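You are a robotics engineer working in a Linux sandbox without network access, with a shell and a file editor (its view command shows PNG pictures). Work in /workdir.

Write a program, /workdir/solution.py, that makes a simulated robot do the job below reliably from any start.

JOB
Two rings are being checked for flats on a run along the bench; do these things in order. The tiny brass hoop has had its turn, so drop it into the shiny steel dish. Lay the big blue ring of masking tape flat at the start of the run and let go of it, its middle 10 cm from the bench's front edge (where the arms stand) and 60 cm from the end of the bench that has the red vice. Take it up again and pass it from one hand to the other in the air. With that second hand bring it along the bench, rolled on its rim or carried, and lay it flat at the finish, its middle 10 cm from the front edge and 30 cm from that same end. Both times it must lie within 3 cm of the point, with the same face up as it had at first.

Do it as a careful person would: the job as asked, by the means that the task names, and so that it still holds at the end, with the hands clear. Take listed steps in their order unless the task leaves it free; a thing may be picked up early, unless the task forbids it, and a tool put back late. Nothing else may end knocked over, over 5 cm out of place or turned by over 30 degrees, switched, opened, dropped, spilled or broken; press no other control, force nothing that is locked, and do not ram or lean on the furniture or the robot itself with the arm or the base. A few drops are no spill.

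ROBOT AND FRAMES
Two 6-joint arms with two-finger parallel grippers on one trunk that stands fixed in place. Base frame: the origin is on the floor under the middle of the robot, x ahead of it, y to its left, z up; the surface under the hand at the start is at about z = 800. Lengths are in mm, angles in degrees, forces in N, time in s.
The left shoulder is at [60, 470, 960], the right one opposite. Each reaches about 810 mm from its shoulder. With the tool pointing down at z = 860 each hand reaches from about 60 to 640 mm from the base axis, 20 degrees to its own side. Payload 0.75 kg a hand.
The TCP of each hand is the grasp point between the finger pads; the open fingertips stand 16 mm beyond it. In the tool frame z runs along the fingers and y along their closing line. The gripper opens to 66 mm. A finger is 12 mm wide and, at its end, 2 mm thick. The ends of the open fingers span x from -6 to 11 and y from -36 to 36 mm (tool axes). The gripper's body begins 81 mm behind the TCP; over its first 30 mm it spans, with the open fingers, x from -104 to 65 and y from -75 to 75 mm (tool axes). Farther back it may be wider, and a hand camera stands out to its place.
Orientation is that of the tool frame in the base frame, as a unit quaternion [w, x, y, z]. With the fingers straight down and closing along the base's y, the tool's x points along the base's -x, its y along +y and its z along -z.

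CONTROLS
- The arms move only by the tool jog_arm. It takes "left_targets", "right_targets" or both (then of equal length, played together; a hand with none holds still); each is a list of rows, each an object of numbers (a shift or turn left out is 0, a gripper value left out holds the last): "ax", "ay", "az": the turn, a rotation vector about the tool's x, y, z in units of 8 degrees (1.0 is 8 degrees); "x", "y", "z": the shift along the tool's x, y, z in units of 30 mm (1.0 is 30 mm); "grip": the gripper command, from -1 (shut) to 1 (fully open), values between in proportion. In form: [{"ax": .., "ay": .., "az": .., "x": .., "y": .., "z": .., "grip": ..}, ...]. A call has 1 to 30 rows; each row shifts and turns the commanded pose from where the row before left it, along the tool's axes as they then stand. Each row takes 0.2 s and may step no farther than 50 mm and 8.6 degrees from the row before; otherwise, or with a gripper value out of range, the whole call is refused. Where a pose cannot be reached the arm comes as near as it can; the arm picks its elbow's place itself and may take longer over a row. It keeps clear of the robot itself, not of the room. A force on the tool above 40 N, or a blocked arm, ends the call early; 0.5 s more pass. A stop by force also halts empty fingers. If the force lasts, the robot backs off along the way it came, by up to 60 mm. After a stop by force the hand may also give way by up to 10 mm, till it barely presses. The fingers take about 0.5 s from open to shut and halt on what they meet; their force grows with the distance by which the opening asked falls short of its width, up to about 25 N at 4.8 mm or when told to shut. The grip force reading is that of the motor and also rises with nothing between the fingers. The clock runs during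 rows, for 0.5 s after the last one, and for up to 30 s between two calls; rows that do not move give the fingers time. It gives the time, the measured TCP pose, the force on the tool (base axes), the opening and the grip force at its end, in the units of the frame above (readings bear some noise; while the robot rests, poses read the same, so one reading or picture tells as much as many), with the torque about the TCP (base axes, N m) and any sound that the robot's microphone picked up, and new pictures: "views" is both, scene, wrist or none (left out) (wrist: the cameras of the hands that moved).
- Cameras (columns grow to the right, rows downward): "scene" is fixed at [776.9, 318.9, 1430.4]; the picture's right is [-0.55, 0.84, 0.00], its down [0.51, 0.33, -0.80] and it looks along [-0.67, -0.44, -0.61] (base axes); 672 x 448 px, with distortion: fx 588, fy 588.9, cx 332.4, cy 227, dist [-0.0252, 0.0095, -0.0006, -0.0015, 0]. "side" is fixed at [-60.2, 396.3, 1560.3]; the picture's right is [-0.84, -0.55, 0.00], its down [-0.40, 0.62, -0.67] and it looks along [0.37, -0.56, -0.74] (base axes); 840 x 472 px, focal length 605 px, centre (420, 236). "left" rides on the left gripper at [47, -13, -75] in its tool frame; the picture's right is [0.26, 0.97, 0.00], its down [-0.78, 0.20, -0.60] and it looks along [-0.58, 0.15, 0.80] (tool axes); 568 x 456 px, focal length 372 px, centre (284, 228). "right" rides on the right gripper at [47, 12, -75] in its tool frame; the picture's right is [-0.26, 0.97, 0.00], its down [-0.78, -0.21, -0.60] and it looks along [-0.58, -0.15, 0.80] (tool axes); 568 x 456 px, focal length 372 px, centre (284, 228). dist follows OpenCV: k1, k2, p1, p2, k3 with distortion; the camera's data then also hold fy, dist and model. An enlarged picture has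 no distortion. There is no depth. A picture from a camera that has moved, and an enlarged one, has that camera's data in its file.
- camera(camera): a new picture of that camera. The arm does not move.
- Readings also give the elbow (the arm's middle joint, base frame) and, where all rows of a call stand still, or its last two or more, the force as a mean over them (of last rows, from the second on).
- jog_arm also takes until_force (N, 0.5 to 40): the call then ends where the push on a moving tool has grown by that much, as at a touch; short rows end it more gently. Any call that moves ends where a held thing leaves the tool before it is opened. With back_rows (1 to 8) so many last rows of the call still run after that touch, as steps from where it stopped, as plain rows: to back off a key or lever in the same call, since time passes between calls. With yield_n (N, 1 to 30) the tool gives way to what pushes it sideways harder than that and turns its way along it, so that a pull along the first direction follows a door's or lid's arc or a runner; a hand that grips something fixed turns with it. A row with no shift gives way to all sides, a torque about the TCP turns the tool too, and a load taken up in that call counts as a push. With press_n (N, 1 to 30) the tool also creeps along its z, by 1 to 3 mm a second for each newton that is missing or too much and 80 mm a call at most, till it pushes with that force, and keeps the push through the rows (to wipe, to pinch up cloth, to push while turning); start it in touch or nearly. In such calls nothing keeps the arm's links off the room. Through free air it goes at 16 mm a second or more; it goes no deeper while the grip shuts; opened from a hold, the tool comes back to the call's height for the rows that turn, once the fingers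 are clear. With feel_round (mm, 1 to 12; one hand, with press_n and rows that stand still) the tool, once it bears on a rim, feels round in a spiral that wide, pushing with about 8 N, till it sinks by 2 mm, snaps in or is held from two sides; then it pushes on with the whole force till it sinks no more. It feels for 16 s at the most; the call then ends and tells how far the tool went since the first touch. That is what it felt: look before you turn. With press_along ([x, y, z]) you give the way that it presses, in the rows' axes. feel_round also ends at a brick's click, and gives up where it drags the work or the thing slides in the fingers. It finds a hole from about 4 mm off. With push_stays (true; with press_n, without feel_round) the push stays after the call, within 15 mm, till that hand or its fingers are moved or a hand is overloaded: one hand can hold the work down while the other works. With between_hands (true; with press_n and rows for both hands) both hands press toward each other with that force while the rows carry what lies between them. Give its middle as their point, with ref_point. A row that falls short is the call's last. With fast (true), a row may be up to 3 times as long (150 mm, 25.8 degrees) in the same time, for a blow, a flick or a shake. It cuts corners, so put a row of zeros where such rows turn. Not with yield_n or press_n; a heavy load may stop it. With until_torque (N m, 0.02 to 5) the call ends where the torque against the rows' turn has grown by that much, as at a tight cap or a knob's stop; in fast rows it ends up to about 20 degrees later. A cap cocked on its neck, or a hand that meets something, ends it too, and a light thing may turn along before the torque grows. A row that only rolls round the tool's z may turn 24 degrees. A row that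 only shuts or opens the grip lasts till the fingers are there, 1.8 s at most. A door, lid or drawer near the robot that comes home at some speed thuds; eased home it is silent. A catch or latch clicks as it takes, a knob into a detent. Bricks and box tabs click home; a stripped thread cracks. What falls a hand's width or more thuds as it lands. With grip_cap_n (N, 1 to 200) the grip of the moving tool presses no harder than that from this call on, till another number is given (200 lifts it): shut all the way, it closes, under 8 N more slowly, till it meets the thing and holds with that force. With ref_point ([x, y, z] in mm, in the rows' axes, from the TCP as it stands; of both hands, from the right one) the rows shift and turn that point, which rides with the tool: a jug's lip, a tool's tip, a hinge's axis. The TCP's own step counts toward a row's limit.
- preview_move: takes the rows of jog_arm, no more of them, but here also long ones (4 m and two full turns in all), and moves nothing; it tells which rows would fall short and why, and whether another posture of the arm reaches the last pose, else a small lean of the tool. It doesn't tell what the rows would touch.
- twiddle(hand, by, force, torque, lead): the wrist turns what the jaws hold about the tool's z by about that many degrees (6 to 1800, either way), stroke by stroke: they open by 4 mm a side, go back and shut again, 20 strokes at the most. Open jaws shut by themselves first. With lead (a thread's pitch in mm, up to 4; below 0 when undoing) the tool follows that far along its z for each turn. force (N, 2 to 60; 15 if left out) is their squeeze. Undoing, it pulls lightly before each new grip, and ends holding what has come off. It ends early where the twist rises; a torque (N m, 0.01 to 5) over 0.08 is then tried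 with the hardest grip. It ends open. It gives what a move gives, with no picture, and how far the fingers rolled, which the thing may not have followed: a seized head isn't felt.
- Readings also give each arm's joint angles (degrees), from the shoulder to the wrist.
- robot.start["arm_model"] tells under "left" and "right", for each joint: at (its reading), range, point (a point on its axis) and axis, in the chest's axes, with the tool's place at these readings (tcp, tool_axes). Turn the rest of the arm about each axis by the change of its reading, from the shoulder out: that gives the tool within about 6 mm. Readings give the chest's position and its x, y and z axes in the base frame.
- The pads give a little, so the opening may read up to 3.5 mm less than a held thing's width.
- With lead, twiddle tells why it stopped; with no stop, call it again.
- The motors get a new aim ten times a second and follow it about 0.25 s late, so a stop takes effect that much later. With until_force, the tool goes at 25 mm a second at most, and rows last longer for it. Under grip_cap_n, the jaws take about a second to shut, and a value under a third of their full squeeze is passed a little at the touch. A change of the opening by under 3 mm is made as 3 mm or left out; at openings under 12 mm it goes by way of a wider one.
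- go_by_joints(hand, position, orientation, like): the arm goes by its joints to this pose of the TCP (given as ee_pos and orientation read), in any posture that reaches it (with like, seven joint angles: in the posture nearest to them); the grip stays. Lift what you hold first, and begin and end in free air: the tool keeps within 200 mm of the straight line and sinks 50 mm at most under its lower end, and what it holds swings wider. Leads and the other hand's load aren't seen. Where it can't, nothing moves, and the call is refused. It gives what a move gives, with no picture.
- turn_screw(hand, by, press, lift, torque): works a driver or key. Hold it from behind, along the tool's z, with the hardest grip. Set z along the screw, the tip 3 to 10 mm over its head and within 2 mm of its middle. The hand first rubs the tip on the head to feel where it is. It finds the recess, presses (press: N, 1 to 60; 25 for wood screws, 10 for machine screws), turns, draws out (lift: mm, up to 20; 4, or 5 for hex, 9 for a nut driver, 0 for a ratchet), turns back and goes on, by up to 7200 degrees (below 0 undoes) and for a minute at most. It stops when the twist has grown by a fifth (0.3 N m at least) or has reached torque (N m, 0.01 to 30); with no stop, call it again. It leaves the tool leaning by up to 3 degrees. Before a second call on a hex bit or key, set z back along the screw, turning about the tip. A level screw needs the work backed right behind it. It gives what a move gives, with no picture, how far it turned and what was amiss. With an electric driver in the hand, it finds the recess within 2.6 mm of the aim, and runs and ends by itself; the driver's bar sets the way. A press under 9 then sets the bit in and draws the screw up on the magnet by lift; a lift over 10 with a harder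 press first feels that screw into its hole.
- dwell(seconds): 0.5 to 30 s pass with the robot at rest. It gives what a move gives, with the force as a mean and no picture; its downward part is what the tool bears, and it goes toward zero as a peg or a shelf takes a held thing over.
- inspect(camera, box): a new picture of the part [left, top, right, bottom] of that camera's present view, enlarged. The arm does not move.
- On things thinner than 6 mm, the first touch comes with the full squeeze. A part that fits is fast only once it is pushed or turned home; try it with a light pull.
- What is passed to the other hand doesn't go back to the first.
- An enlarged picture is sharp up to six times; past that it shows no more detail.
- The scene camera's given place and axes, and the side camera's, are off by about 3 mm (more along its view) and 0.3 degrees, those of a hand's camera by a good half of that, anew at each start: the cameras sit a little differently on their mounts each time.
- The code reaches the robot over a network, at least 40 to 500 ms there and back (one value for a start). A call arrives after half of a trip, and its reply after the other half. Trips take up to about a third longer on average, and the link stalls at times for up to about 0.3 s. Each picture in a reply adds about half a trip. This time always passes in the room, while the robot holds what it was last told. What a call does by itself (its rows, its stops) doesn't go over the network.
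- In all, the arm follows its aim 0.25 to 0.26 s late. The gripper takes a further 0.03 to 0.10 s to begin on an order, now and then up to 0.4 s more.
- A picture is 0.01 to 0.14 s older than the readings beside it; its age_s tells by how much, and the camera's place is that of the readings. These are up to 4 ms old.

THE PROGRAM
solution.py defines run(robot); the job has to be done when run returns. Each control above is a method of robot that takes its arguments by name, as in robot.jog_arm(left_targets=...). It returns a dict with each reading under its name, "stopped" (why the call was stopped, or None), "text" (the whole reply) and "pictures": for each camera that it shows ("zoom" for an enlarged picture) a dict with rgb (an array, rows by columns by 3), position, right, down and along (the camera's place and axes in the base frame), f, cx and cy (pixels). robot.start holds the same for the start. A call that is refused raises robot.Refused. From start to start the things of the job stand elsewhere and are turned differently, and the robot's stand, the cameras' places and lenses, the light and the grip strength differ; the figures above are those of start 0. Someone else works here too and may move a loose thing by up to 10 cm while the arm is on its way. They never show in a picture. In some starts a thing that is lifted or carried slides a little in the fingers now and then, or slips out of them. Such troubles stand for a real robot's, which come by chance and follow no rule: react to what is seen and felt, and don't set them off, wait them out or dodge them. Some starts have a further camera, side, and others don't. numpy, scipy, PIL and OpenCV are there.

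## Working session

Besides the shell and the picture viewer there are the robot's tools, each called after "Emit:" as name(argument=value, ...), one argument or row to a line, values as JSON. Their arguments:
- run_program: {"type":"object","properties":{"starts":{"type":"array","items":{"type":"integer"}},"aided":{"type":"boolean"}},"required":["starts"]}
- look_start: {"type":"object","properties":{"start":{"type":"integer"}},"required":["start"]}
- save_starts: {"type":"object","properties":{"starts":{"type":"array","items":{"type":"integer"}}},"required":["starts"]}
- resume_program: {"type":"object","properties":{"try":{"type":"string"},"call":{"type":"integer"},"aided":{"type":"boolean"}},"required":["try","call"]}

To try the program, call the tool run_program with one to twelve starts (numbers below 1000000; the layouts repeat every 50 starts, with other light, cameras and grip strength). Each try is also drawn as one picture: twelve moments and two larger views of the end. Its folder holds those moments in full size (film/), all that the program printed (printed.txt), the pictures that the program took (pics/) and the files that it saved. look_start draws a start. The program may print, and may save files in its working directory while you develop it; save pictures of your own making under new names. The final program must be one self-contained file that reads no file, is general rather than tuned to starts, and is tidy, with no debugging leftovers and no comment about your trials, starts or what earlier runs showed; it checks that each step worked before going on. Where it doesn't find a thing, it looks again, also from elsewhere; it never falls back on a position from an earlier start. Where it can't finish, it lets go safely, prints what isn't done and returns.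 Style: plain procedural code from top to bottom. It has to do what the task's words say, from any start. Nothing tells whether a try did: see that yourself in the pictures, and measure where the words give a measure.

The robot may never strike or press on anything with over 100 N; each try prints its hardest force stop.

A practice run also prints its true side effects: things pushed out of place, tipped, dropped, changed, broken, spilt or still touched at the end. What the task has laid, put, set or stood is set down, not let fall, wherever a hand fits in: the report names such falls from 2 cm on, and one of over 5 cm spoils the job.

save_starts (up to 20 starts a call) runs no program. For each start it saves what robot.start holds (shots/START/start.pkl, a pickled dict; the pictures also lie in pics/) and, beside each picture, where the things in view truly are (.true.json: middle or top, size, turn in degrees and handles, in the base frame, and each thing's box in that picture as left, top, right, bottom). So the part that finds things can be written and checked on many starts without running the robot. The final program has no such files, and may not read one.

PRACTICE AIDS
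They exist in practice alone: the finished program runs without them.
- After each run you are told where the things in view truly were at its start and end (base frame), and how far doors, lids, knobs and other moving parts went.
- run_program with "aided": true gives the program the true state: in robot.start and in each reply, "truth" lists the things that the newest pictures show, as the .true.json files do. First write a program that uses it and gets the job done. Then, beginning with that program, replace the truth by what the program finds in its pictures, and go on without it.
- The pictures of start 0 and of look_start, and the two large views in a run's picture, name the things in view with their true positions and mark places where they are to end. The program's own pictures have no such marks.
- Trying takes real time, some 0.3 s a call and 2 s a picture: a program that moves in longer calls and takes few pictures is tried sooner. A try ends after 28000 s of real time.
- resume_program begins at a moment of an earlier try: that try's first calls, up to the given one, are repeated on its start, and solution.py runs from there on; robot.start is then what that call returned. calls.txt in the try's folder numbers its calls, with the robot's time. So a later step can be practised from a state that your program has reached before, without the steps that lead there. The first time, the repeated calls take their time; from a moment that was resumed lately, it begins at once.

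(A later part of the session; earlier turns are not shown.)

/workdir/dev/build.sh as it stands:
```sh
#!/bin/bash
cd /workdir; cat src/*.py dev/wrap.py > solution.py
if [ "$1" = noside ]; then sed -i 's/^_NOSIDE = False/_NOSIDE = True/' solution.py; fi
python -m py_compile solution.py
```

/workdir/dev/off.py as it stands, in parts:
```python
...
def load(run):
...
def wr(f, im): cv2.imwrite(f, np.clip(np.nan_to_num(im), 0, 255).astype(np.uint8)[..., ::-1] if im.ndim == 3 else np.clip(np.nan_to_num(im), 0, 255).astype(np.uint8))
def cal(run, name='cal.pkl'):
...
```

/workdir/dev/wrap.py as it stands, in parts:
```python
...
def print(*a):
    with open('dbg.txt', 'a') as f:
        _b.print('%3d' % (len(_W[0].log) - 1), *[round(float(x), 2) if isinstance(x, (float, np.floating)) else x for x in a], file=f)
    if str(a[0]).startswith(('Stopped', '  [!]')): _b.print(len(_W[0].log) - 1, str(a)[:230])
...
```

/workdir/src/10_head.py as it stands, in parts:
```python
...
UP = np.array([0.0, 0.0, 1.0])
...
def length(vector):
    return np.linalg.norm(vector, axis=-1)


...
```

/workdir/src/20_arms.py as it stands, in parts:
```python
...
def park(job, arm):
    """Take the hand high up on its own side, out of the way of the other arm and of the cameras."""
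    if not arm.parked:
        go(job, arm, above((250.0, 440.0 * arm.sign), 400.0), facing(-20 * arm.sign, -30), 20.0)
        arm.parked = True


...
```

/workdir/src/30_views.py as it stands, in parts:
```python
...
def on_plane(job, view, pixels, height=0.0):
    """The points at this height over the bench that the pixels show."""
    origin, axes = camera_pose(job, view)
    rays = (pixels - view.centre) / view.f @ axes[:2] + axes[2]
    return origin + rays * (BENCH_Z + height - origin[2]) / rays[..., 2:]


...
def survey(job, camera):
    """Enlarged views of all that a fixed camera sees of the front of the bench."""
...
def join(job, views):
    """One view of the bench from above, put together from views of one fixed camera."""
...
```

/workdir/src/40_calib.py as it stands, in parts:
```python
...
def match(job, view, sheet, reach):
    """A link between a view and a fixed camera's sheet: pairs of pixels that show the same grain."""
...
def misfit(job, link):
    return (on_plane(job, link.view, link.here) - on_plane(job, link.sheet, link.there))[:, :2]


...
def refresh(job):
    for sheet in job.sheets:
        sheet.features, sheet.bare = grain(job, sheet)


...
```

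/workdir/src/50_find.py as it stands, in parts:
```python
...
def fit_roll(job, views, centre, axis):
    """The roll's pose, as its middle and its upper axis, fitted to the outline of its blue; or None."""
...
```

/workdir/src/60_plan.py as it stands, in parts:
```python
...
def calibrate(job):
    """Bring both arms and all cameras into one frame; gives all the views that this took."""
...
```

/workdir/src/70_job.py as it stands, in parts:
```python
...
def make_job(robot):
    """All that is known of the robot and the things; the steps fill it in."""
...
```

Emit:
run_program(
  starts=[20,21,22,23,24,25,26,27,28,29],
  aided=false,
)

```text
start 20: the program ran to its end; ended at 376 s after 186 calls; force stops 0; side effects: none; picture: runs/017_start20/film.png
truly, at the start (base frame, mm): mast hoop middle [408.0, 47.0, 801.0], turned -119.0 degrees; parts dish top [479.0, -75.0, 810.0], turned 80.0 degrees; masking tape middle [446.0, -211.0, 812.0], turned -83.0 degrees; bench front strip top [370.0, -500.0, 800.0], turned -90.0 degrees; steel parts dish middle [479.0, -75.0, 815.0], turned 80.0 degrees; vice knob middle [546.0, 290.0, 830.0], turned to 0.0 degrees (shut 0.0, open 2160.0); marker cap middle [605.0, -274.0, 807.0], turned 156.0 degrees; pin vice middle [571.0, -359.0, 810.0], turned -22.0 degrees; glue tube cap middle [586.0, -329.0, 810.0], turned -141.0 degrees; steel rule middle [611.0, -280.0, 803.0], turned 151.0 degrees; glue tube middle [598.0, -344.0, 807.0], turned -141.0 degrees
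truly, at the end (base frame, mm): mast hoop middle [475.0, -70.0, 811.0], turned -170.0 degrees; parts dish top [479.0, -75.0, 810.0], turned 80.0 degrees; masking tape middle [340.0, 146.0, 812.0], turned -83.0 degrees; bench front strip top [370.0, -500.0, 800.0], turned -90.0 degrees
truly, parts that move: vice knob turns from 0 (shut) to 2160 (open) degrees: 0 at the start, 0 to 0 on the way, 0 at the end; vice jaw slides from 0 (shut) to 18 (open) mm: 0 at the start, 0 to 0 on the way, 0 at the end; sanding disc turns from 0 (shut) to 360 (open) degrees: 0 at the start, 0 to 0 on the way, 0 at the end; sander switch turns from -12 (shut) to 12 (open) degrees: -12 at the start, -12 to -12 on the way, -12 at the end
Done: dropping the hoop into the dish.
Done: laying the roll at the start.
Done: passing the roll from hand to hand.
Done: laying the roll at the finish.
Done: the last check.

start 21: the program ran to its end; ended at 315 s after 185 calls; force stops 0; side effects: none; picture: runs/017_start21/film.png
truly, at the start (base frame, mm): mast hoop middle [384.0, -142.0, 801.0], turned -179.0 degrees; parts dish top [511.0, -63.0, 810.0], turned -65.0 degrees; masking tape middle [500.0, -240.0, 812.0], turned -90.0 degrees; bench front strip top [420.0, -550.0, 800.0], turned -90.0 degrees; steel parts dish middle [511.0, -63.0, 815.0], turned -65.0 degrees; pin vice middle [621.0, -409.0, 810.0], turned -22.0 degrees; glue tube cap middle [636.0, -379.0, 810.0], turned -141.0 degrees; marker cap middle [655.0, -323.0, 807.0], turned 156.0 degrees; glue tube middle [648.0, -394.0, 807.0], turned -141.0 degrees; steel rule middle [661.0, -330.0, 803.0], turned 151.0 degrees; vice knob middle [596.0, 240.0, 830.0], turned to 0.0 degrees (shut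 0.0, open 2160.0); black bottle cap middle [689.0, -425.0, 807.0], turned -90.0 degrees; nail file middle [682.0, -451.0, 805.0], turned -12.0 degrees; paper scrap middle [695.0, -402.0, 804.0], its own corners [[670.0, -390.0, 803.0], [674.0, -437.0, 803.0], [734.0, -412.0, 804.0], [715.0, -381.0, 806.0]], 100% lying open; lime strip middle [706.0, -368.0, 804.0], turned 151.0 degrees; flat marker middle [707.0, -347.0, 807.0], turned 156.0 degrees
truly, at the end (base frame, mm): mast hoop middle [505.0, -69.0, 811.0], turned -137.0 degrees; parts dish top [511.0, -63.0, 810.0], turned -65.0 degrees; masking tape middle [392.0, 98.0, 812.0], turned -99.0 degrees; bench front strip top [420.0, -550.0, 800.0], turned -90.0 degrees
truly, parts that move: vice knob turns from 0 (shut) to 2160 (open) degrees: 0 at the start, 0 to 0 on the way, 0 at the end; vice jaw slides from 0 (shut) to 18 (open) mm: 0 at the start, 0 to 0 on the way, 0 at the end; sanding disc turns from 0 (shut) to 360 (open) degrees: 0 at the start, 0 to 0 on the way, 0 at the end
Done: dropping the hoop into the dish.
Done: laying the roll at the start.
Done: passing the roll from hand to hand.
Done: laying the roll at the finish.
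Done: the last check.

start 22: the program ran to its end; ended at 336 s after 190 calls; force stops 0; side effects: none; picture: runs/017_start22/film.png
truly, at the start (base frame, mm): mast hoop middle [311.0, -182.0, 801.0], turned 71.0 degrees; parts dish top [495.0, -28.0, 810.0], turned 176.0 degrees; masking tape middle [433.0, -242.0, 812.0], turned 161.0 degrees; bench front strip top [370.0, -500.0, 800.0], turned -90.0 degrees; steel parts dish middle [495.0, -28.0, 815.0], turned 176.0 degrees; vice knob middle [546.0, 290.0, 830.0], turned to 0.0 degrees (shut 0.0, open 2160.0); pin vice middle [571.0, -359.0, 810.0], turned -22.0 degrees
truly, at the end (base frame, mm): mast hoop middle [486.0, -33.0, 811.0], turned 118.0 degrees; parts dish top [495.0, -28.0, 810.0], turned 176.0 degrees; masking tape middle [342.0, 146.0, 812.0], turned 159.0 degrees; bench front strip top [370.0, -500.0, 800.0], turned -90.0 degrees
truly, parts that move: vice knob turns from 0 (shut) to 2160 (open) degrees: 0 at the start, 0 to 0 on the way, 0 at the end; vice jaw slides from 0 (shut) to 18 (open) mm: 0 at the start, 0 to 0 on the way, 0 at the end; sanding disc turns from 0 (shut) to 360 (open) degrees: 0 at the start, 0 to 0 on the way, 0 at the end; sander switch turns from -12 (shut) to 12 (open) degrees: -12 at the start, -12 to -12 on the way, -12 at the end
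Done: dropping the hoop into the dish.
Done: laying the roll at the start.
Done: passing the roll from hand to hand.
Done: laying the roll at the finish.
Done: the last check.

start 23: the program ran to its end; ended at 287 s after 183 calls; force stops 0; side effects: none; picture: runs/017_start23/film.png
truly, at the start (base frame, mm): mast hoop middle [239.0, 116.0, 801.0], turned 162.0 degrees; parts dish top [412.0, 57.0, 810.0], turned 8.0 degrees; masking tape middle [390.0, -108.0, 812.0], turned -97.0 degrees; bench front strip top [320.0, -450.0, 800.0], turned -90.0 degrees; steel parts dish middle [412.0, 57.0, 815.0], turned 8.0 degrees; vice knob middle [496.0, 340.0, 830.0], turned to 0.0 degrees (shut 0.0, open 2160.0); vice jaw middle [563.0, 340.0, 844.0], slid to 0.0 (shut 0.0, open 18.0); marker cap middle [555.0, -224.0, 807.0], turned 156.0 degrees; steel rule middle [561.0, -230.0, 803.0], turned 151.0 degrees; glue tube cap middle [536.0, -279.0, 810.0], turned -141.0 degrees; pin vice middle [521.0, -309.0, 810.0], turned -22.0 degrees; glue tube middle [548.0, -294.0, 807.0], turned -141.0 degrees; flat marker middle [607.0, -247.0, 807.0], turned 156.0 degrees; pencil middle [625.0, 0.0, 804.0], turned -86.0 degrees; lime strip middle [606.0, -268.0, 804.0], turned 151.0 degrees; paper scrap middle [595.0, -302.0, 804.0], its own corners [[570.0, -290.0, 803.0], [574.0, -337.0, 803.0], [634.0, -312.0, 804.0], [614.0, -281.0, 806.0]], 100% lying open
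truly, at the end (base frame, mm): mast hoop middle [412.0, 58.0, 811.0], turned 116.0 degrees; parts dish top [412.0, 57.0, 810.0], turned 8.0 degrees; masking tape middle [292.0, 196.0, 812.0], turned -128.0 degrees; bench front strip top [320.0, -450.0, 800.0], turned -90.0 degrees
truly, parts that move: vice knob turns from 0 (shut) to 2160 (open) degrees: 0 at the start, 0 to 0 on the way, 0 at the end; vice jaw slides from 0 (shut) to 18 (open) mm: 0 at the start, 0 to 0 on the way, 0 at the end; sanding disc turns from 0 (shut) to 360 (open) degrees: 0 at the start, 0 to 0 on the way, 0 at the end; sander switch turns from -12 (shut) to 12 (open) degrees: -12 at the start, -12 to -12 on the way, -12 at the end
Done: dropping the hoop into the dish.
Done: laying the roll at the start.
Done: passing the roll from hand to hand.
Done: laying the roll at the finish.
Done: the last check.

start 24: the program ran to its end; ended at 327 s after 184 calls; force stops 0; side effects: none; picture: runs/017_start24/film.png
truly, at the start (base frame, mm): mast hoop middle [342.0, -56.0, 801.0], turned 139.0 degrees; parts dish top [495.0, 131.0, 810.0], turned -72.0 degrees; masking tape middle [430.0, -162.0, 812.0], turned 174.0 degrees; bench front strip top [370.0, -450.0, 800.0], turned -90.0 degrees; steel parts dish middle [495.0, 131.0, 815.0], turned -72.0 degrees; marker cap middle [605.0, -224.0, 807.0], turned 156.0 degrees; pin vice middle [571.0, -309.0, 810.0], turned -22.0 degrees; glue tube cap middle [586.0, -279.0, 810.0], turned -141.0 degrees; steel rule middle [611.0, -230.0, 803.0], turned 151.0 degrees; glue tube middle [598.0, -294.0, 807.0], turned -141.0 degrees; vice knob middle [546.0, 340.0, 830.0], turned to 0.0 degrees (shut 0.0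, open 2160.0); flat marker middle [657.0, -247.0, 807.0], turned 156.0 degrees; lime strip middle [656.0, -268.0, 804.0], turned 151.0 degrees; paper scrap middle [645.0, -302.0, 804.0], its own corners [[620.0, -290.0, 803.0], [624.0, -337.0, 803.0], [684.0, -312.0, 804.0], [664.0, -281.0, 806.0]], 100% lying open; black bottle cap middle [639.0, -325.0, 807.0], turned -90.0 degrees; nail file middle [632.0, -351.0, 805.0], turned -12.0 degrees
truly, at the end (base frame, mm): mast hoop middle [492.0, 132.0, 811.0], turned 157.0 degrees; parts dish top [495.0, 131.0, 810.0], turned -72.0 degrees; masking tape middle [343.0, 195.0, 812.0], turned 166.0 degrees; bench front strip top [370.0, -450.0, 800.0], turned -90.0 degrees
truly, parts that move: vice knob turns from 0 (shut) to 2160 (open) degrees: 0 at the start, 0 to 0 on the way, 0 at the end; vice jaw slides from 0 (shut) to 18 (open) mm: 0 at the start, 0 to 0 on the way, 0 at the end; sanding disc turns from 0 (shut) to 360 (open) degrees: 0 at the start, 0 to 0 on the way, 0 at the end; sander switch turns from -12 (shut) to 12 (open) degrees: -12 at the start, -12 to -12 on the way, -12 at the end
Done: dropping the hoop into the dish.
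Done: laying the roll at the start.
Done: passing the roll from hand to hand.
Done: laying the roll at the finish.
Done: the last check.

start 25: the program ran to its end; ended at 319 s after 183 calls; force stops 0; side effects: none; picture: runs/017_start25/film.png
truly, at the start (base frame, mm): mast hoop middle [355.0, -111.0, 801.0], turned -9.0 degrees; parts dish top [397.0, 43.0, 810.0], turned 21.0 degrees; masking tape middle [442.0, -124.0, 812.0], turned 88.0 degrees; bench front strip top [370.0, -450.0, 800.0], turned -90.0 degrees; steel parts dish middle [397.0, 43.0, 815.0], turned 21.0 degrees; vice knob middle [546.0, 340.0, 830.0], turned to 0.0 degrees (shut 0.0, open 2160.0); pin vice middle [571.0, -309.0, 810.0], turned -22.0 degrees; marker cap middle [605.0, -223.0, 807.0], turned 156.0 degrees; glue tube cap middle [586.0, -279.0, 810.0], turned -141.0 degrees; steel rule middle [611.0, -230.0, 803.0], turned 151.0 degrees; glue tube middle [598.0, -294.0, 807.0], turned -141.0 degrees; vice jaw middle [613.0, 340.0, 844.0], slid to 0.0 (shut 0.0, open 18.0); pencil middle [675.0, 0.0, 804.0], turned -86.0 degrees; wood chip middle [586.0, -373.0, 804.0], turned -159.0 degrees; flat marker middle [657.0, -247.0, 807.0], turned 156.0 degrees; lime strip middle [656.0, -268.0, 804.0], turned 151.0 degrees
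truly, at the end (base frame, mm): mast hoop middle [392.0, 39.0, 811.0], turned 46.0 degrees; parts dish top [397.0, 43.0, 810.0], turned 21.0 degrees; masking tape middle [342.0, 199.0, 812.0], turned 71.0 degrees; bench front strip top [370.0, -450.0, 800.0], turned -90.0 degrees
truly, parts that move: vice knob turns from 0 (shut) to 2160 (open) degrees: 0 at the start, 0 to 0 on the way, 0 at the end; vice jaw slides from 0 (shut) to 18 (open) mm: 0 at the start, 0 to 0 on the way, 0 at the end; sanding disc turns from 0 (shut) to 360 (open) degrees: 0 at the start, 0 to 0 on the way, 0 at the end
Done: dropping the hoop into the dish.
Done: laying the roll at the start.
Done: passing the roll from hand to hand.
Done: laying the roll at the finish.
Done: the last check.

start 26: the program ran to its end; ended at 359 s after 185 calls; force stops 0; side effects: none; picture: runs/017_start26/film.png
truly, at the start (base frame, mm): mast hoop middle [418.0, -99.0, 801.0], turned 6.0 degrees; parts dish top [482.0, 64.0, 810.0], turned 10.0 degrees; masking tape middle [434.0, -199.0, 812.0], turned 109.0 degrees; bench front strip top [370.0, -500.0, 800.0], turned -90.0 degrees; steel parts dish middle [482.0, 64.0, 815.0], turned 10.0 degrees; marker cap middle [605.0, -273.0, 807.0], turned 156.0 degrees; pin vice middle [571.0, -359.0, 810.0], turned -22.0 degrees; glue tube cap middle [586.0, -329.0, 810.0], turned -141.0 degrees; steel rule middle [611.0, -280.0, 803.0], turned 151.0 degrees; vice knob middle [546.0, 290.0, 830.0], turned to 0.0 degrees (shut 0.0, open 2160.0); glue tube middle [598.0, -344.0, 807.0], turned -141.0 degrees; flat marker middle [657.0, -297.0, 807.0], turned 156.0 degrees; wood chip middle [586.0, -423.0, 804.0],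 turned -159.0 degrees; lime strip middle [656.0, -318.0, 804.0], turned 151.0 degrees; vice jaw middle [613.0, 290.0, 844.0], slid to 0.0 (shut 0.0, open 18.0); paper scrap middle [645.0, -352.0, 804.0], its own corners [[620.0, -340.0, 803.0], [624.0, -387.0, 803.0], [684.0, -362.0, 804.0], [665.0, -331.0, 806.0]], 100% lying open
truly, at the end (base frame, mm): mast hoop middle [484.0, 66.0, 811.0], turned 103.0 degrees; parts dish top [482.0, 64.0, 810.0], turned 10.0 degrees; masking tape middle [342.0, 148.0, 812.0], turned 101.0 degrees; bench front strip top [370.0, -500.0, 800.0], turned -90.0 degrees
truly, parts that move: vice knob turns from 0 (shut) to 2160 (open) degrees: 0 at the start, 0 to 0 on the way, 0 at the end; vice jaw slides from 0 (shut) to 18 (open) mm: 0 at the start, 0 to 0 on the way, 0 at the end; sanding disc turns from 0 (shut) to 360 (open) degrees: 0 at the start, 0 to 0 on the way, 0 at the end; sander switch turns from -12 (shut) to 12 (open) degrees: -12 at the start, -12 to -12 on the way, -12 at the end
Done: dropping the hoop into the dish.
Done: laying the roll at the start.
Done: passing the roll from hand to hand.
Done: laying the roll at the finish.
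Done: the last check.

start 27: the program ran to its end; ended at 876 s after 584 calls; force stops 0; side effects: none; picture: runs/017_start27/film.png
truly, at the start (base frame, mm): mast hoop middle [204.0, -102.0, 801.0], turned 96.0 degrees; parts dish top [399.0, 2.0, 810.0], turned -151.0 degrees; masking tape middle [382.0, -144.0, 812.0], turned 84.0 degrees; steel parts dish middle [399.0, 2.0, 815.0], turned -151.0 degrees; marker cap middle [555.0, -274.0, 807.0], turned 156.0 degrees; glue tube cap middle [536.0, -329.0, 810.0], turned -141.0 degrees; pin vice middle [521.0, -359.0, 810.0], turned -22.0 degrees; steel rule middle [561.0, -280.0, 803.0], turned 151.0 degrees; glue tube middle [548.0, -344.0, 807.0], turned -141.0 degrees; flat marker middle [607.0, -297.0, 807.0], turned 156.0 degrees; lime strip middle [606.0, -318.0, 804.0], turned 151.0 degrees; paper scrap middle [595.0, -352.0, 804.0], its own corners [[570.0, -340.0, 803.0], [574.0, -387.0, 803.0], [634.0, -362.0, 804.0], [614.0, -331.0, 806.0]], 100% lying open; black bottle cap middle [589.0, -375.0, 807.0], turned -90.0 degrees; vice knob middle [496.0, 290.0, 830.0], turned to 0.0 degrees (shut 0.0, open 2160.0); nail file middle [582.0, -401.0, 805.0], turned -12.0 degrees; narrow lime strip middle [624.0, -335.0, 804.0], turned 151.0 degrees
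truly, at the end (base frame, mm): parts dish top [400.0, 4.0, 810.0], turned -154.0 degrees; masking tape middle [291.0, 149.0, 812.0], turned 8.0 degrees
truly, parts that move: vice knob turns from 0 (shut) to 2160 (open) degrees: 0 at the start, 0 to 0 on the way, 0 at the end; vice jaw slides from 0 (shut) to 18 (open) mm: 0 at the start, 0 to 0 on the way, 0 at the end; sanding disc turns from 0 (shut) to 360 (open) degrees: 0 at the start, 0 to 0 on the way, 0 at the end; sander switch turns from -12 (shut) to 12 (open) degrees: -12 at the start, -12 to -12 on the way, -12 at the end
Done: dropping the hoop into the dish.
Done: laying the roll at the start.
Done: passing the roll from hand to hand.
Done: laying the roll at the finish.
Stopped because the roll does not stay at the finish. Not done: the last check.

start 28: the program ran to its end; ended at 293 s after 183 calls; force stops 0; side effects: none; picture: runs/017_start28/film.png
truly, at the start (base frame, mm): parts dish top [417.0, -31.0, 810.0], turned -175.0 degrees; masking tape middle [400.0, -240.0, 812.0], turned -90.0 degrees; bench front strip top [320.0, -550.0, 800.0], turned -90.0 degrees; steel parts dish middle [417.0, -31.0, 815.0], turned -175.0 degrees; vice knob middle [496.0, 240.0, 830.0], turned to 0.0 degrees (shut 0.0, open 2160.0); marker cap middle [555.0, -323.0, 807.0], turned 156.0 degrees; glue tube cap middle [536.0, -379.0, 810.0], turned -141.0 degrees; pin vice middle [521.0, -409.0, 810.0], turned -22.0 degrees; steel rule middle [561.0, -330.0, 803.0], turned 151.0 degrees; glue tube middle [548.0, -394.0, 807.0], turned -141.0 degrees; vice jaw middle [563.0, 240.0, 844.0], slid to 0.0 (shut 0.0, open 18.0); flat marker middle [607.0, -347.0, 807.0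], turned 156.0 degrees; lime strip middle [606.0, -368.0, 804.0], turned 151.0 degrees; paper scrap middle [595.0, -402.0, 804.0], its own corners [[570.0, -390.0, 803.0], [574.0, -437.0, 803.0], [634.0, -412.0, 804.0], [615.0, -381.0, 806.0]], 100% lying open; black bottle cap middle [589.0, -425.0, 807.0], turned -90.0 degrees; narrow lime strip middle [624.0, -385.0, 804.0], turned 151.0 degrees
truly, at the end (base frame, mm): mast hoop middle [410.0, -40.0, 811.0], turned -38.0 degrees; parts dish top [417.0, -31.0, 810.0], turned -175.0 degrees; masking tape middle [291.0, 95.0, 812.0], turned -127.0 degrees; bench front strip top [320.0, -550.0, 800.0], turned -90.0 degrees
truly, parts that move: vice knob turns from 0 (shut) to 2160 (open) degrees: 0 at the start, 0 to 0 on the way, 0 at the end; vice jaw slides from 0 (shut) to 18 (open) mm: 0 at the start, 0 to 0 on the way, 0 at the end; sanding disc turns from 0 (shut) to 360 (open) degrees: 0 at the start, 0 to 0 on the way, 0 at the end; sander switch turns from -12 (shut) to 12 (open) degrees: -12 at the start, -12 to -12 on the way, -12 at the end
Done: dropping the hoop into the dish.
Done: laying the roll at the start.
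Done: passing the roll from hand to hand.
Done: laying the roll at the finish.
Done: the last check.

start 29: the program ran to its end; ended at 310 s after 193 calls; force stops 0; side effects: none; picture: runs/017_start29/film.png
truly, at the start (base frame, mm): mast hoop middle [315.0, -64.0, 801.0], turned -71.0 degrees; parts dish top [344.0, 24.0, 810.0], turned -89.0 degrees; masking tape middle [420.0, -118.0, 812.0], turned -86.0 degrees; bench front strip top [320.0, -500.0, 800.0], turned -90.0 degrees; steel parts dish middle [344.0, 24.0, 815.0], turned -89.0 degrees; marker cap middle [555.0, -274.0, 807.0], turned 156.0 degrees; steel rule middle [561.0, -280.0, 803.0], turned 151.0 degrees; glue tube cap middle [536.0, -329.0, 810.0], turned -141.0 degrees; pin vice middle [521.0, -359.0, 810.0], turned -22.0 degrees; glue tube middle [548.0, -344.0, 807.0], turned -141.0 degrees; pencil middle [625.0, -50.0, 804.0], turned -86.0 degrees; vice knob middle [496.0, 290.0, 830.0], turned to 0.0 degrees (shut 0.0, open 2160.0); flat marker middle [607.0, -297.0, 807.0], turned 156.0 degrees; lime strip middle [606.0, -318.0, 804.0], turned 151.0 degrees; paper scrap middle [595.0, -352.0, 804.0], its own corners [[570.0, -340.0, 803.0], [574.0, -387.0, 803.0], [634.0, -362.0, 804.0], [614.0, -331.0, 806.0]], 100% lying open; narrow lime strip middle [624.0, -335.0, 804.0], turned 151.0 degrees
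truly, at the end (base frame, mm): mast hoop middle [341.0, 18.0, 811.0], turned -10.0 degrees; parts dish top [344.0, 24.0, 810.0], turned -89.0 degrees; masking tape middle [293.0, 147.0, 812.0], turned -132.0 degrees; bench front strip top [320.0, -500.0, 800.0], turned -90.0 degrees
truly, parts that move: vice knob turns from 0 (shut) to 2160 (open) degrees: 0 at the start, 0 to 0 on the way, 0 at the end; vice jaw slides from 0 (shut) to 18 (open) mm: 0 at the start, 0 to 0 on the way, 0 at the end; sanding disc turns from 0 (shut) to 360 (open) degrees: 0 at the start, 0 to 0 on the way, 0 at the end
Done: dropping the hoop into the dish.
Done: laying the roll at the start.
Done: passing the roll from hand to hand.
Done: laying the roll at the finish.
Done: the last check.
```

View /workdir/runs/017_start27/film.png

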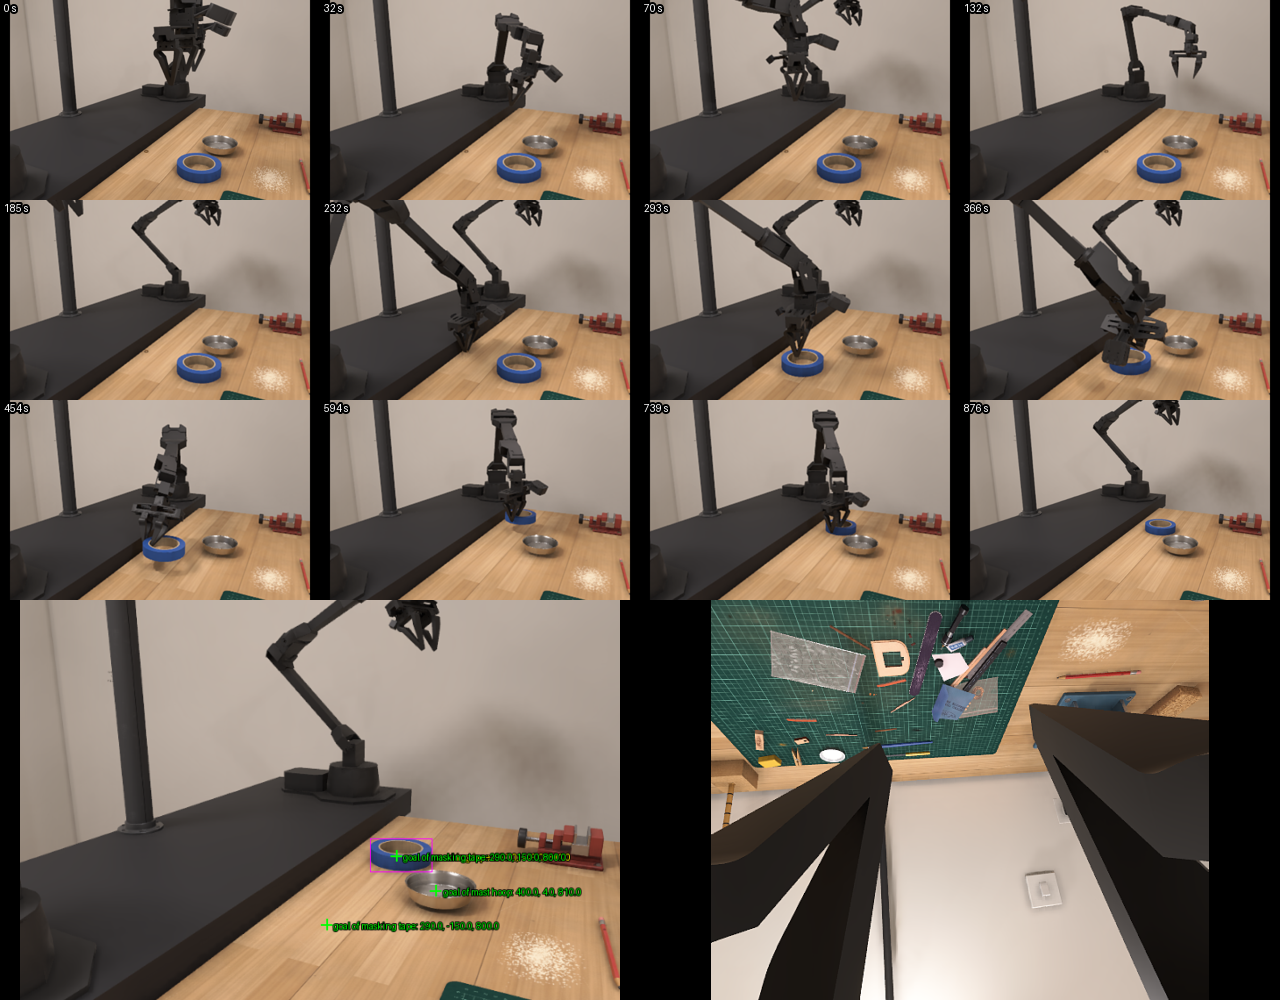

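```bash
cd /workdir; cat runs/017_start27/pics/000_scene.json; echo; cat runs/017_start27/pics/000_side.json; ls runs/017_start27/pics | grep -c png; ls runs/017_start27/pics | grep ^000
```

```text
{"position": [557.6, -709.0, 1125.8], "right": [0.8925, 0.4511, 0.0], "down": [0.1099, -0.2175, -0.9699], "along": [-0.4375, 0.8656, -0.2437], "f": 563.2, "cx": 332.4, "cy": 227.0, "fy": 564.1, "dist": [-0.0252, 0.0095, -0.0006, -0.0015, 0], "model": "radial", "age_s": 0.087}
{"position": [-296.2, -485.9, 1384.9], "right": [0.6852, -0.7283, 0.0], "down": [-0.3522, -0.3314, -0.8753], "along": [0.6375, 0.5998, -0.4836], "f": 648.4, "cx": 420.0, "cy": 236.0, "age_s": 0.061}350
000_left.json
000_left.png
000_right.json
000_right.png
000_scene.json
000_scene.png
000_side.json
000_side.png
```

```bash
cd /workdir && dev/build.sh
```

```text
(no output)
```

Emit:
run_program(
  starts=[27],
  aided=true,
)

```text
start 27: the program ran to its end; ended at 772 s after 482 calls; force stops 0; side effects: none; picture: runs/018_start27/film.png
truly, at the start (base frame, mm): mast hoop middle [204.0, -102.0, 801.0], turned 96.0 degrees; parts dish top [399.0, 2.0, 810.0], turned -151.0 degrees; masking tape middle [382.0, -144.0, 812.0], turned 84.0 degrees; steel parts dish middle [399.0, 2.0, 815.0], turned -151.0 degrees; marker cap middle [555.0, -274.0, 807.0], turned 156.0 degrees; glue tube cap middle [536.0, -329.0, 810.0], turned -141.0 degrees; pin vice middle [521.0, -359.0, 810.0], turned -22.0 degrees; steel rule middle [561.0, -280.0, 803.0], turned 151.0 degrees; glue tube middle [548.0, -344.0, 807.0], turned -141.0 degrees; flat marker middle [607.0, -297.0, 807.0], turned 156.0 degrees; lime strip middle [606.0, -318.0, 804.0], turned 151.0 degrees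; paper scrap middle [595.0, -352.0, 804.0], its own corners [[570.0, -340.0, 803.0], [574.0, -387.0, 803.0], [634.0, -362.0, 804.0], [614.0, -331.0, 806.0]], 100% lying open; black bottle cap middle [589.0, -375.0, 807.0], turned -90.0 degrees; vice knob middle [496.0, 290.0, 830.0], turned to 0.0 degrees (shut 0.0, open 2160.0); nail file middle [582.0, -401.0, 805.0], turned -12.0 degrees; narrow lime strip middle [624.0, -335.0, 804.0], turned 151.0 degrees
truly, at the end (base frame, mm): parts dish top [399.0, 2.0, 810.0], turned -151.0 degrees; masking tape middle [382.0, -144.0, 812.0], turned 84.0 degrees
truly, parts that move: vice knob turns from 0 (shut) to 2160 (open) degrees: 0 at the start, 0 to 0 on the way, 0 at the end; vice jaw slides from 0 (shut) to 18 (open) mm: 0 at the start, 0 to 0 on the way, 0 at the end; sanding disc turns from 0 (shut) to 360 (open) degrees: 0 at the start, 0 to 0 on the way, 0 at the end
76 ('  [!]', 'stopped in row 7 (right hand): the held thing left the tool; the commanded pose is now the measured one', ['stopped in row 7 (right hand): the held thing left the tool; the commanded pose is now the measured one'])
481 ('Stopped because the roll does not come to lie at its point. Not done: laying the roll at the start; passing the roll from hand to hand; laying the roll at the finish; the last check.',)
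cpu 80 s
```

```bash
cd /workdir && grep -E 'vice|corner|find hoop|Done|Stopped|lies|pinch|find roll|opening' runs/018_start27/dbg.txt | cut -c1-260 | awk '{$1=$1};1' | head -70 | tr '\n' ';'
```

```text
34 vice 16857.0 19143;38 corner [192. 445.5 800. ] [-0. -1. 0.] [array([ 0.2, 0.1, 0.1, -0.9, 0.5, 1.1, 2.6, -5. , 0. , -0.1, -0.1, 0.4]), array([ -0.2, 0.2, -0.2, 0.6, -2.8, -1.1, -10.7, -5.4, 0.5, 0. , 0.5, 0.7])] [array([ 0.1, -0.2, -0.1]), array([-2.2,;38 find roll 15.9 [ 382.5 -148.4 800. ];38 find hoop 0.49 [550.5 249.1 800. ];50 find hoop 0.39 [ 223.9 -116.9 800. ];53 find hoop 0.39 [ 223.9 -116.9 800. ];55 find hoop 0.44 [ 204.3 -105.3 800. ];57 find hoop 0.44 [ 204.3 -105.3 800. ];62 find hoop 0.92 [ 204.4 -105.4 800. ];62 pinch right 0 0 1.09;70 find hoop 0.61 [ 203.6 -105.9 800. ];73 find hoop 0.55 [ 203.5 -106.1 800. ];75 opening 12.2;80 find hoop 0.6 [ 203.2 -107.2 800. ];80 pinch right 0 0 1.09;83 find hoop 0.59 [ 203.1 -107.1 800. ];85 find hoop 0.53 [ 203.6 -107.3 800. ];87 opening 12.2;108 find hoop in dish 0.85 [406.7 -15.2 800. ];108 Done: dropping the hoop into the dish.;112 find roll 5.97 [ 382.5 -148.6 800. ];124 find roll 4.96 [ 383.3 -149.1 800. ];130 find roll 5.96 [ 382.9 -148.6 800. ];142 find roll 4.96 [ 383.3 -149. 800. ];150 find roll 4.51 [ 382.5 -148.4 800. ];154 find roll 5.62 [ 382.9 -148.6 800. ];166 find roll 4.96 [ 383.3 -149. 800. ];172 find roll 5.89 [ 383. -148.6 800. ];184 find roll 4.96 [ 383.3 -149. 800. ];191 find roll 4.49 [ 382.5 -148.5 800. ];195 find roll 5.61 [ 382.9 -148.6 800. ];207 find roll 4.96 [ 383.3 -149. 800. ];213 find roll 5.84 [ 383. -148.6 800. ];225 find roll 4.96 [ 383.3 -149. 800. ];239 find roll 4.49 [ 382.5 -148.5 800. ];243 find roll 5.79 [ 383. -148.6 800. ];255 find roll 4.96 [ 383.3 -149. 800. ];261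 find roll 5.85 [ 383. -148.6 800. ];273 find roll 4.96 [ 383.3 -149. 800. ];280 find roll 4.51 [ 382.5 -148.5 800. ];284 find roll 5.66 [ 382.9 -148.6 800. ];296 find roll 4.96 [ 383.3 -149. 800. ];302 find roll 5.81 [ 383. -148.6 800. ];314 find roll 4.96 [ 383.3 -149. 800. ];323 find roll 4.56 [ 382.6 -148.5 800. ];327 find roll 5.58 [ 382.9 -148.6 800. ];339 find roll 4.96 [ 383.3 -149. 800. ];348 find roll 5.83 [ 383. -148.7 800. ];360 find roll 4.96 [ 383.3 -149. 800. ];370 find roll 4.48 [ 382.4 -148.5 800. ];374 find roll 5.73 [ 382.9 -148.6 800. ];386 find roll 4.96 [ 383.3 -149. 800. ];394 find roll 5.83 [ 383. -148.7 800. ];406 find roll 4.96 [ 383.3 -149. 800. ];416 find roll 4.51 [ 382.5 -148.5 800. ];420 find roll 5.79 [ 382.9 -148.6 800. ];432 find roll 4.95 [ 383.3 -148.9 800. ];441 find roll 5.84 [ 383. -148.6 800. ];453 find roll 4.96 [ 383.3 -149.1 800. ];465 find roll 4.49 [ 382.5 -148.4 800. ];469 find roll 5.86 [ 383. -148.6 800. ];481 find roll 4.76 [ 383.3 -148.7 800. ];481 Stopped because the roll does not come to lie at its point. Not done: laying the roll at the start; passing the roll from hand to hand; laying the roll at the finish; the last check.;
```

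```bash
cd /workdir; sed -n '/Done: dropping/,$p' runs/018_start27/dbg.txt | head -12 | cut -c1-100; cat > dev/d27.py <<'E'
exec(open('/workdir/dev/off.py').read())
np.set_printoptions(precision=2)
run='/workdir/runs/018_start27'
job,V,T=cal(run); job.corner=np.array([192.,445,800]); job.inward=np.array([1.,0,0]); job.places={}
print(job.camera_errors,{h:a.error for h,a in job.arms.items()})
t=np.array([382.,-144,812.5])
for c in (112,124,130,150):
    views=[]
    for v in sorted([v for v in V if v.call<=c],key=lambda v:-v.call):
        if v.call!=c-len(views): break
        views.append(v)
    print(c,[v.camera for v in views],fit_roll(job,views,t,UP))
    for cam in dict.fromkeys(v.camera for v in views): print('     ',cam,fit_roll(job,[v for v in views if v.camera==cam],t,UP))
E
python dev/d27.py | cut -c1-420
```

```text
108 Done: dropping the hoop into the dish.
108 take right 15 0 1 0.0
112 find roll 5.97 [ 382.5 -148.6  800. ]
124 find roll 4.96 [ 383.3 -149.1  800. ]
124 take right 15 0 1 0.01
130 find roll 5.96 [ 382.9 -148.6  800. ]
142 find roll 4.96 [ 383.3 -149.   800. ]
150 find roll 4.51 [ 382.5 -148.4  800. ]
154 find roll 5.62 [ 382.9 -148.6  800. ]
166 find roll 4.96 [ 383.3 -149.   800. ]
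166 take right 15 0 1 0.01
172 find roll 5.89 [ 383.  -148.6  800. ]
{'scene': array([-1.2 ,  4.8 ,  2.76, -0.26, -0.44, -0.15]), 'side': array([ 2.35, -3.34,  0.11, -0.02, -0.01, -0.11])} {'left': array([ 0.24,  0.06,  0.12, -0.86,  0.48,  1.07,  2.58, -4.96,  0.02, -0.11, -0.13,  0.39]), 'right': array([ -0.22,   0.24,  -0.18,   0.59,  -2.84,  -1.13, -10.75,  -5.42,   0.48,   0.05,   0.49,   0.72])}
112 ['right', 'side', 'scene'] None
      right (array([ 381.4 , -148.96,  812.08]), array([-0.,  0.,  1.]))
      side (array([ 383.23, -147.9 ,  811.99]), array([ 0., -0.,  1.]))
      scene (array([ 391.46, -142.8 ,  807.68]), array([-0.01,  0.01,  1.  ]))
124 ['side', 'side', 'side', 'side', 'side', 'scene', 'scene', 'scene', 'scene', 'scene'] (array([ 388.99, -144.41,  807.2 ]), array([-0.01,  0.  ,  1.  ]))
      side (array([ 382.68, -148.16,  812.35]), array([ 0., -0.,  1.]))
      scene (array([ 391.6 , -143.11,  807.81]), array([-0.02,  0.01,  1.  ]))
130 ['right', 'side', 'scene'] None
      right (array([ 381.6 , -148.77,  811.94]), array([-0.01,  0.  ,  1.  ]))
      side (array([ 385.09, -146.85,  810.37]), array([-0., -0.,  1.]))
      scene (array([ 391.46, -142.9 ,  807.76]), array([-0.01,  0.01,  1.  ]))
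150 ['right', 'side', 'scene'] None
      right (array([ 381.47, -148.73,  812.08]), array([-0., -0.,  1.]))
      side (array([ 382.56, -148.17,  812.41]), array([0., 0., 1.]))
      scene (array([ 391.66, -143.54,  807.97]), array([-0.01,  0.01,  1.  ]))
```

```bash
cd /workdir && cat > dev/replay.py <<'E'
exec(open('/workdir/dev/off.py').read())
np.set_printoptions(precision=2)
class Replay:
    Refused=RuntimeError
    def __init__(s,log,noside=False):
        s.log=log; s.i=0; s.start=log[0][2]
    def __getattr__(s,name):
        def call(**kw):
            s.i+=1; assert s.log[s.i][0]==name,(s.i,name); return s.log[s.i][2]
        return call
def recal(run,verbose=True):
    log=load(run); job=make_job(Replay(log)); job.log=log
    views=calibrate(job)
    if verbose:
        for l in job.links:
            g=length(misfit(job,l)); print('  ',l.view.camera,'->',l.sheet.camera,len(g),'%.2f'%np.mean(g<1.5) if len(g) else '',end=';')
        print(); print(job.camera_errors)
    return job,views
E
cat > dev/d27b.py <<'E'
exec(open('/workdir/dev/replay.py').read())
job,views=recal('/workdir/runs/018_start27')
t=np.array([382.,-144,812.5])
for cam in ('scene','side'):
    vs=[v for v in views if v.camera==cam]; e=job.camera_errors[cam].copy()
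    a=fit_roll(job,vs,t,UP); job.camera_errors[cam][:]=0; b=fit_roll(job,vs,t,UP); job.camera_errors[cam][:]=e
    print(cam,'calibrated',a[0]-t,'raw',b[0]-t)
wr('/workdir/v/a.png',np.vstack([s.rgb[:400] for s in job.sheets]))
E
python dev/d27b.py | cut -c1-900
```

```text
   left -> scene 604 0.02;   left -> side 640 0.93;   left -> scene 232 0.03;   left -> side 245 0.93;   left -> scene 384 0.03;   left -> side 396 0.97;   left -> scene 269 0.01;   left -> side 284 0.92;   left -> scene 153 0.00;   left -> side 238 0.85;   right -> scene 229 0.03;   right -> side 258 0.81;   right -> scene 304 0.01;   right -> side 293 0.87;   right -> scene 245 0.02;   right -> side 193 0.91;
{'scene': array([-1.2 ,  4.8 ,  2.76, -0.26, -0.44, -0.15]), 'side': array([ 2.35, -3.34,  0.11, -0.02, -0.01, -0.11])}
scene calibrated [ 9.59  0.88 -4.67] raw [ 6.82 -2.91 -3.65]
side calibrated [ 0.33 -4.32  0.1 ] raw [-2.75  0.53  0.04]
```

View /workdir/v/a.png

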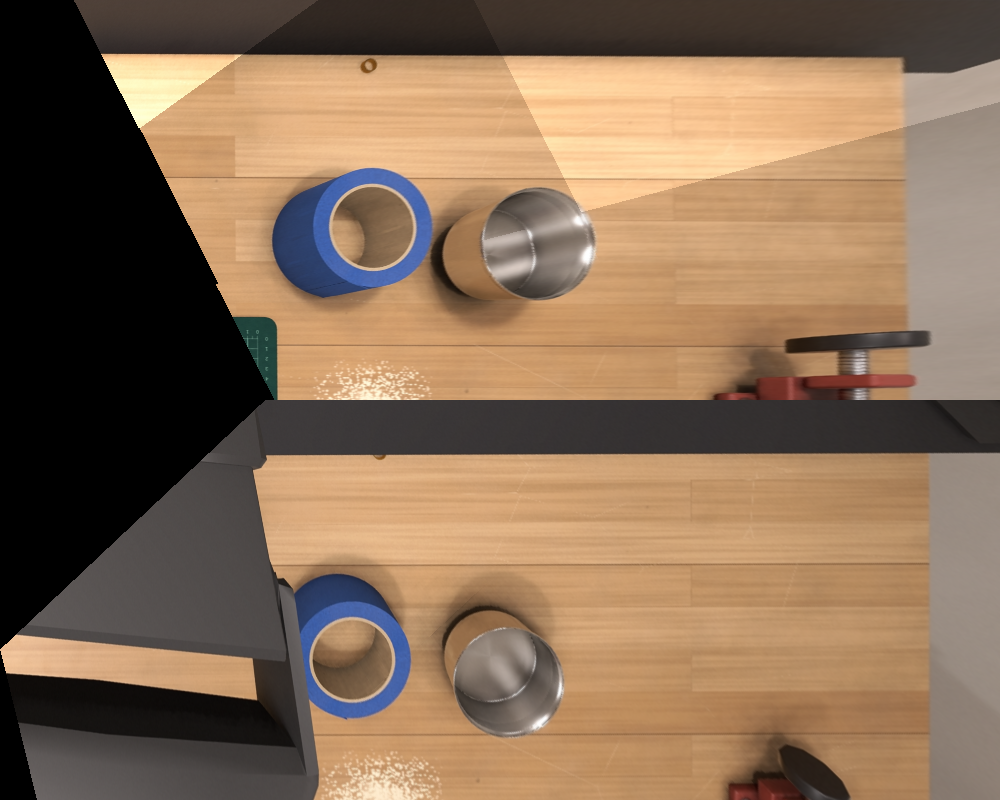

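```bash
cd /workdir; cat > dev/d27c.py <<'E'
exec(open('/workdir/dev/replay.py').read())
log=load('/workdir/runs/018_start27'); job=make_job(Replay(log))
for arm in job.arms.values(): park(job,arm)
tiles=[survey(job,c) for c in job.camera_errors]; job.sheets=[join(job,v) for v in tiles]; refresh(job)
print([s.camera for s in job.sheets])
a,b=job.sheets
for reach in ((30,30),(30,70)):
    l=match(job,b,a,reach); m=misfit(job,l); p=on_plane(job,b,l.here)
    print(reach,len(m))
    for y0 in (-200,-100,0,100,200,300):
        k=(p[:,1]>y0)&(p[:,1]<y0+100)
        H,xe,ye=np.histogram2d(*m[k].T,bins=[np.arange(-32,33,4),np.arange(-72,73,8)]); i,j=np.unravel_index(H.argmax(),H.shape)
        print('   y',y0,k.sum(),'mode',xe[i]+2,ye[j]+4,'share %.2f'%(H.max()/max(k.sum(),1)))
E
python dev/d27c.py
```

```text
['scene', 'side']
(30, 30) 345
   y -200 45 mode -14 12 share 0.51
   y -100 55 mode -10 12 share 0.47
   y 0 51 mode -10 12 share 0.51
   y 100 74 mode -10 12 share 0.36
   y 200 60 mode -14 20 share 0.55
   y 300 45 mode -14 20 share 0.62
(30, 70) 345
   y -200 45 mode -14 12 share 0.51
   y -100 55 mode -10 12 share 0.47
   y 0 51 mode -10 12 share 0.51
   y 100 74 mode -10 12 share 0.36
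   y 200 60 mode -14 20 share 0.55
   y 300 45 mode -14 20 share 0.62
```

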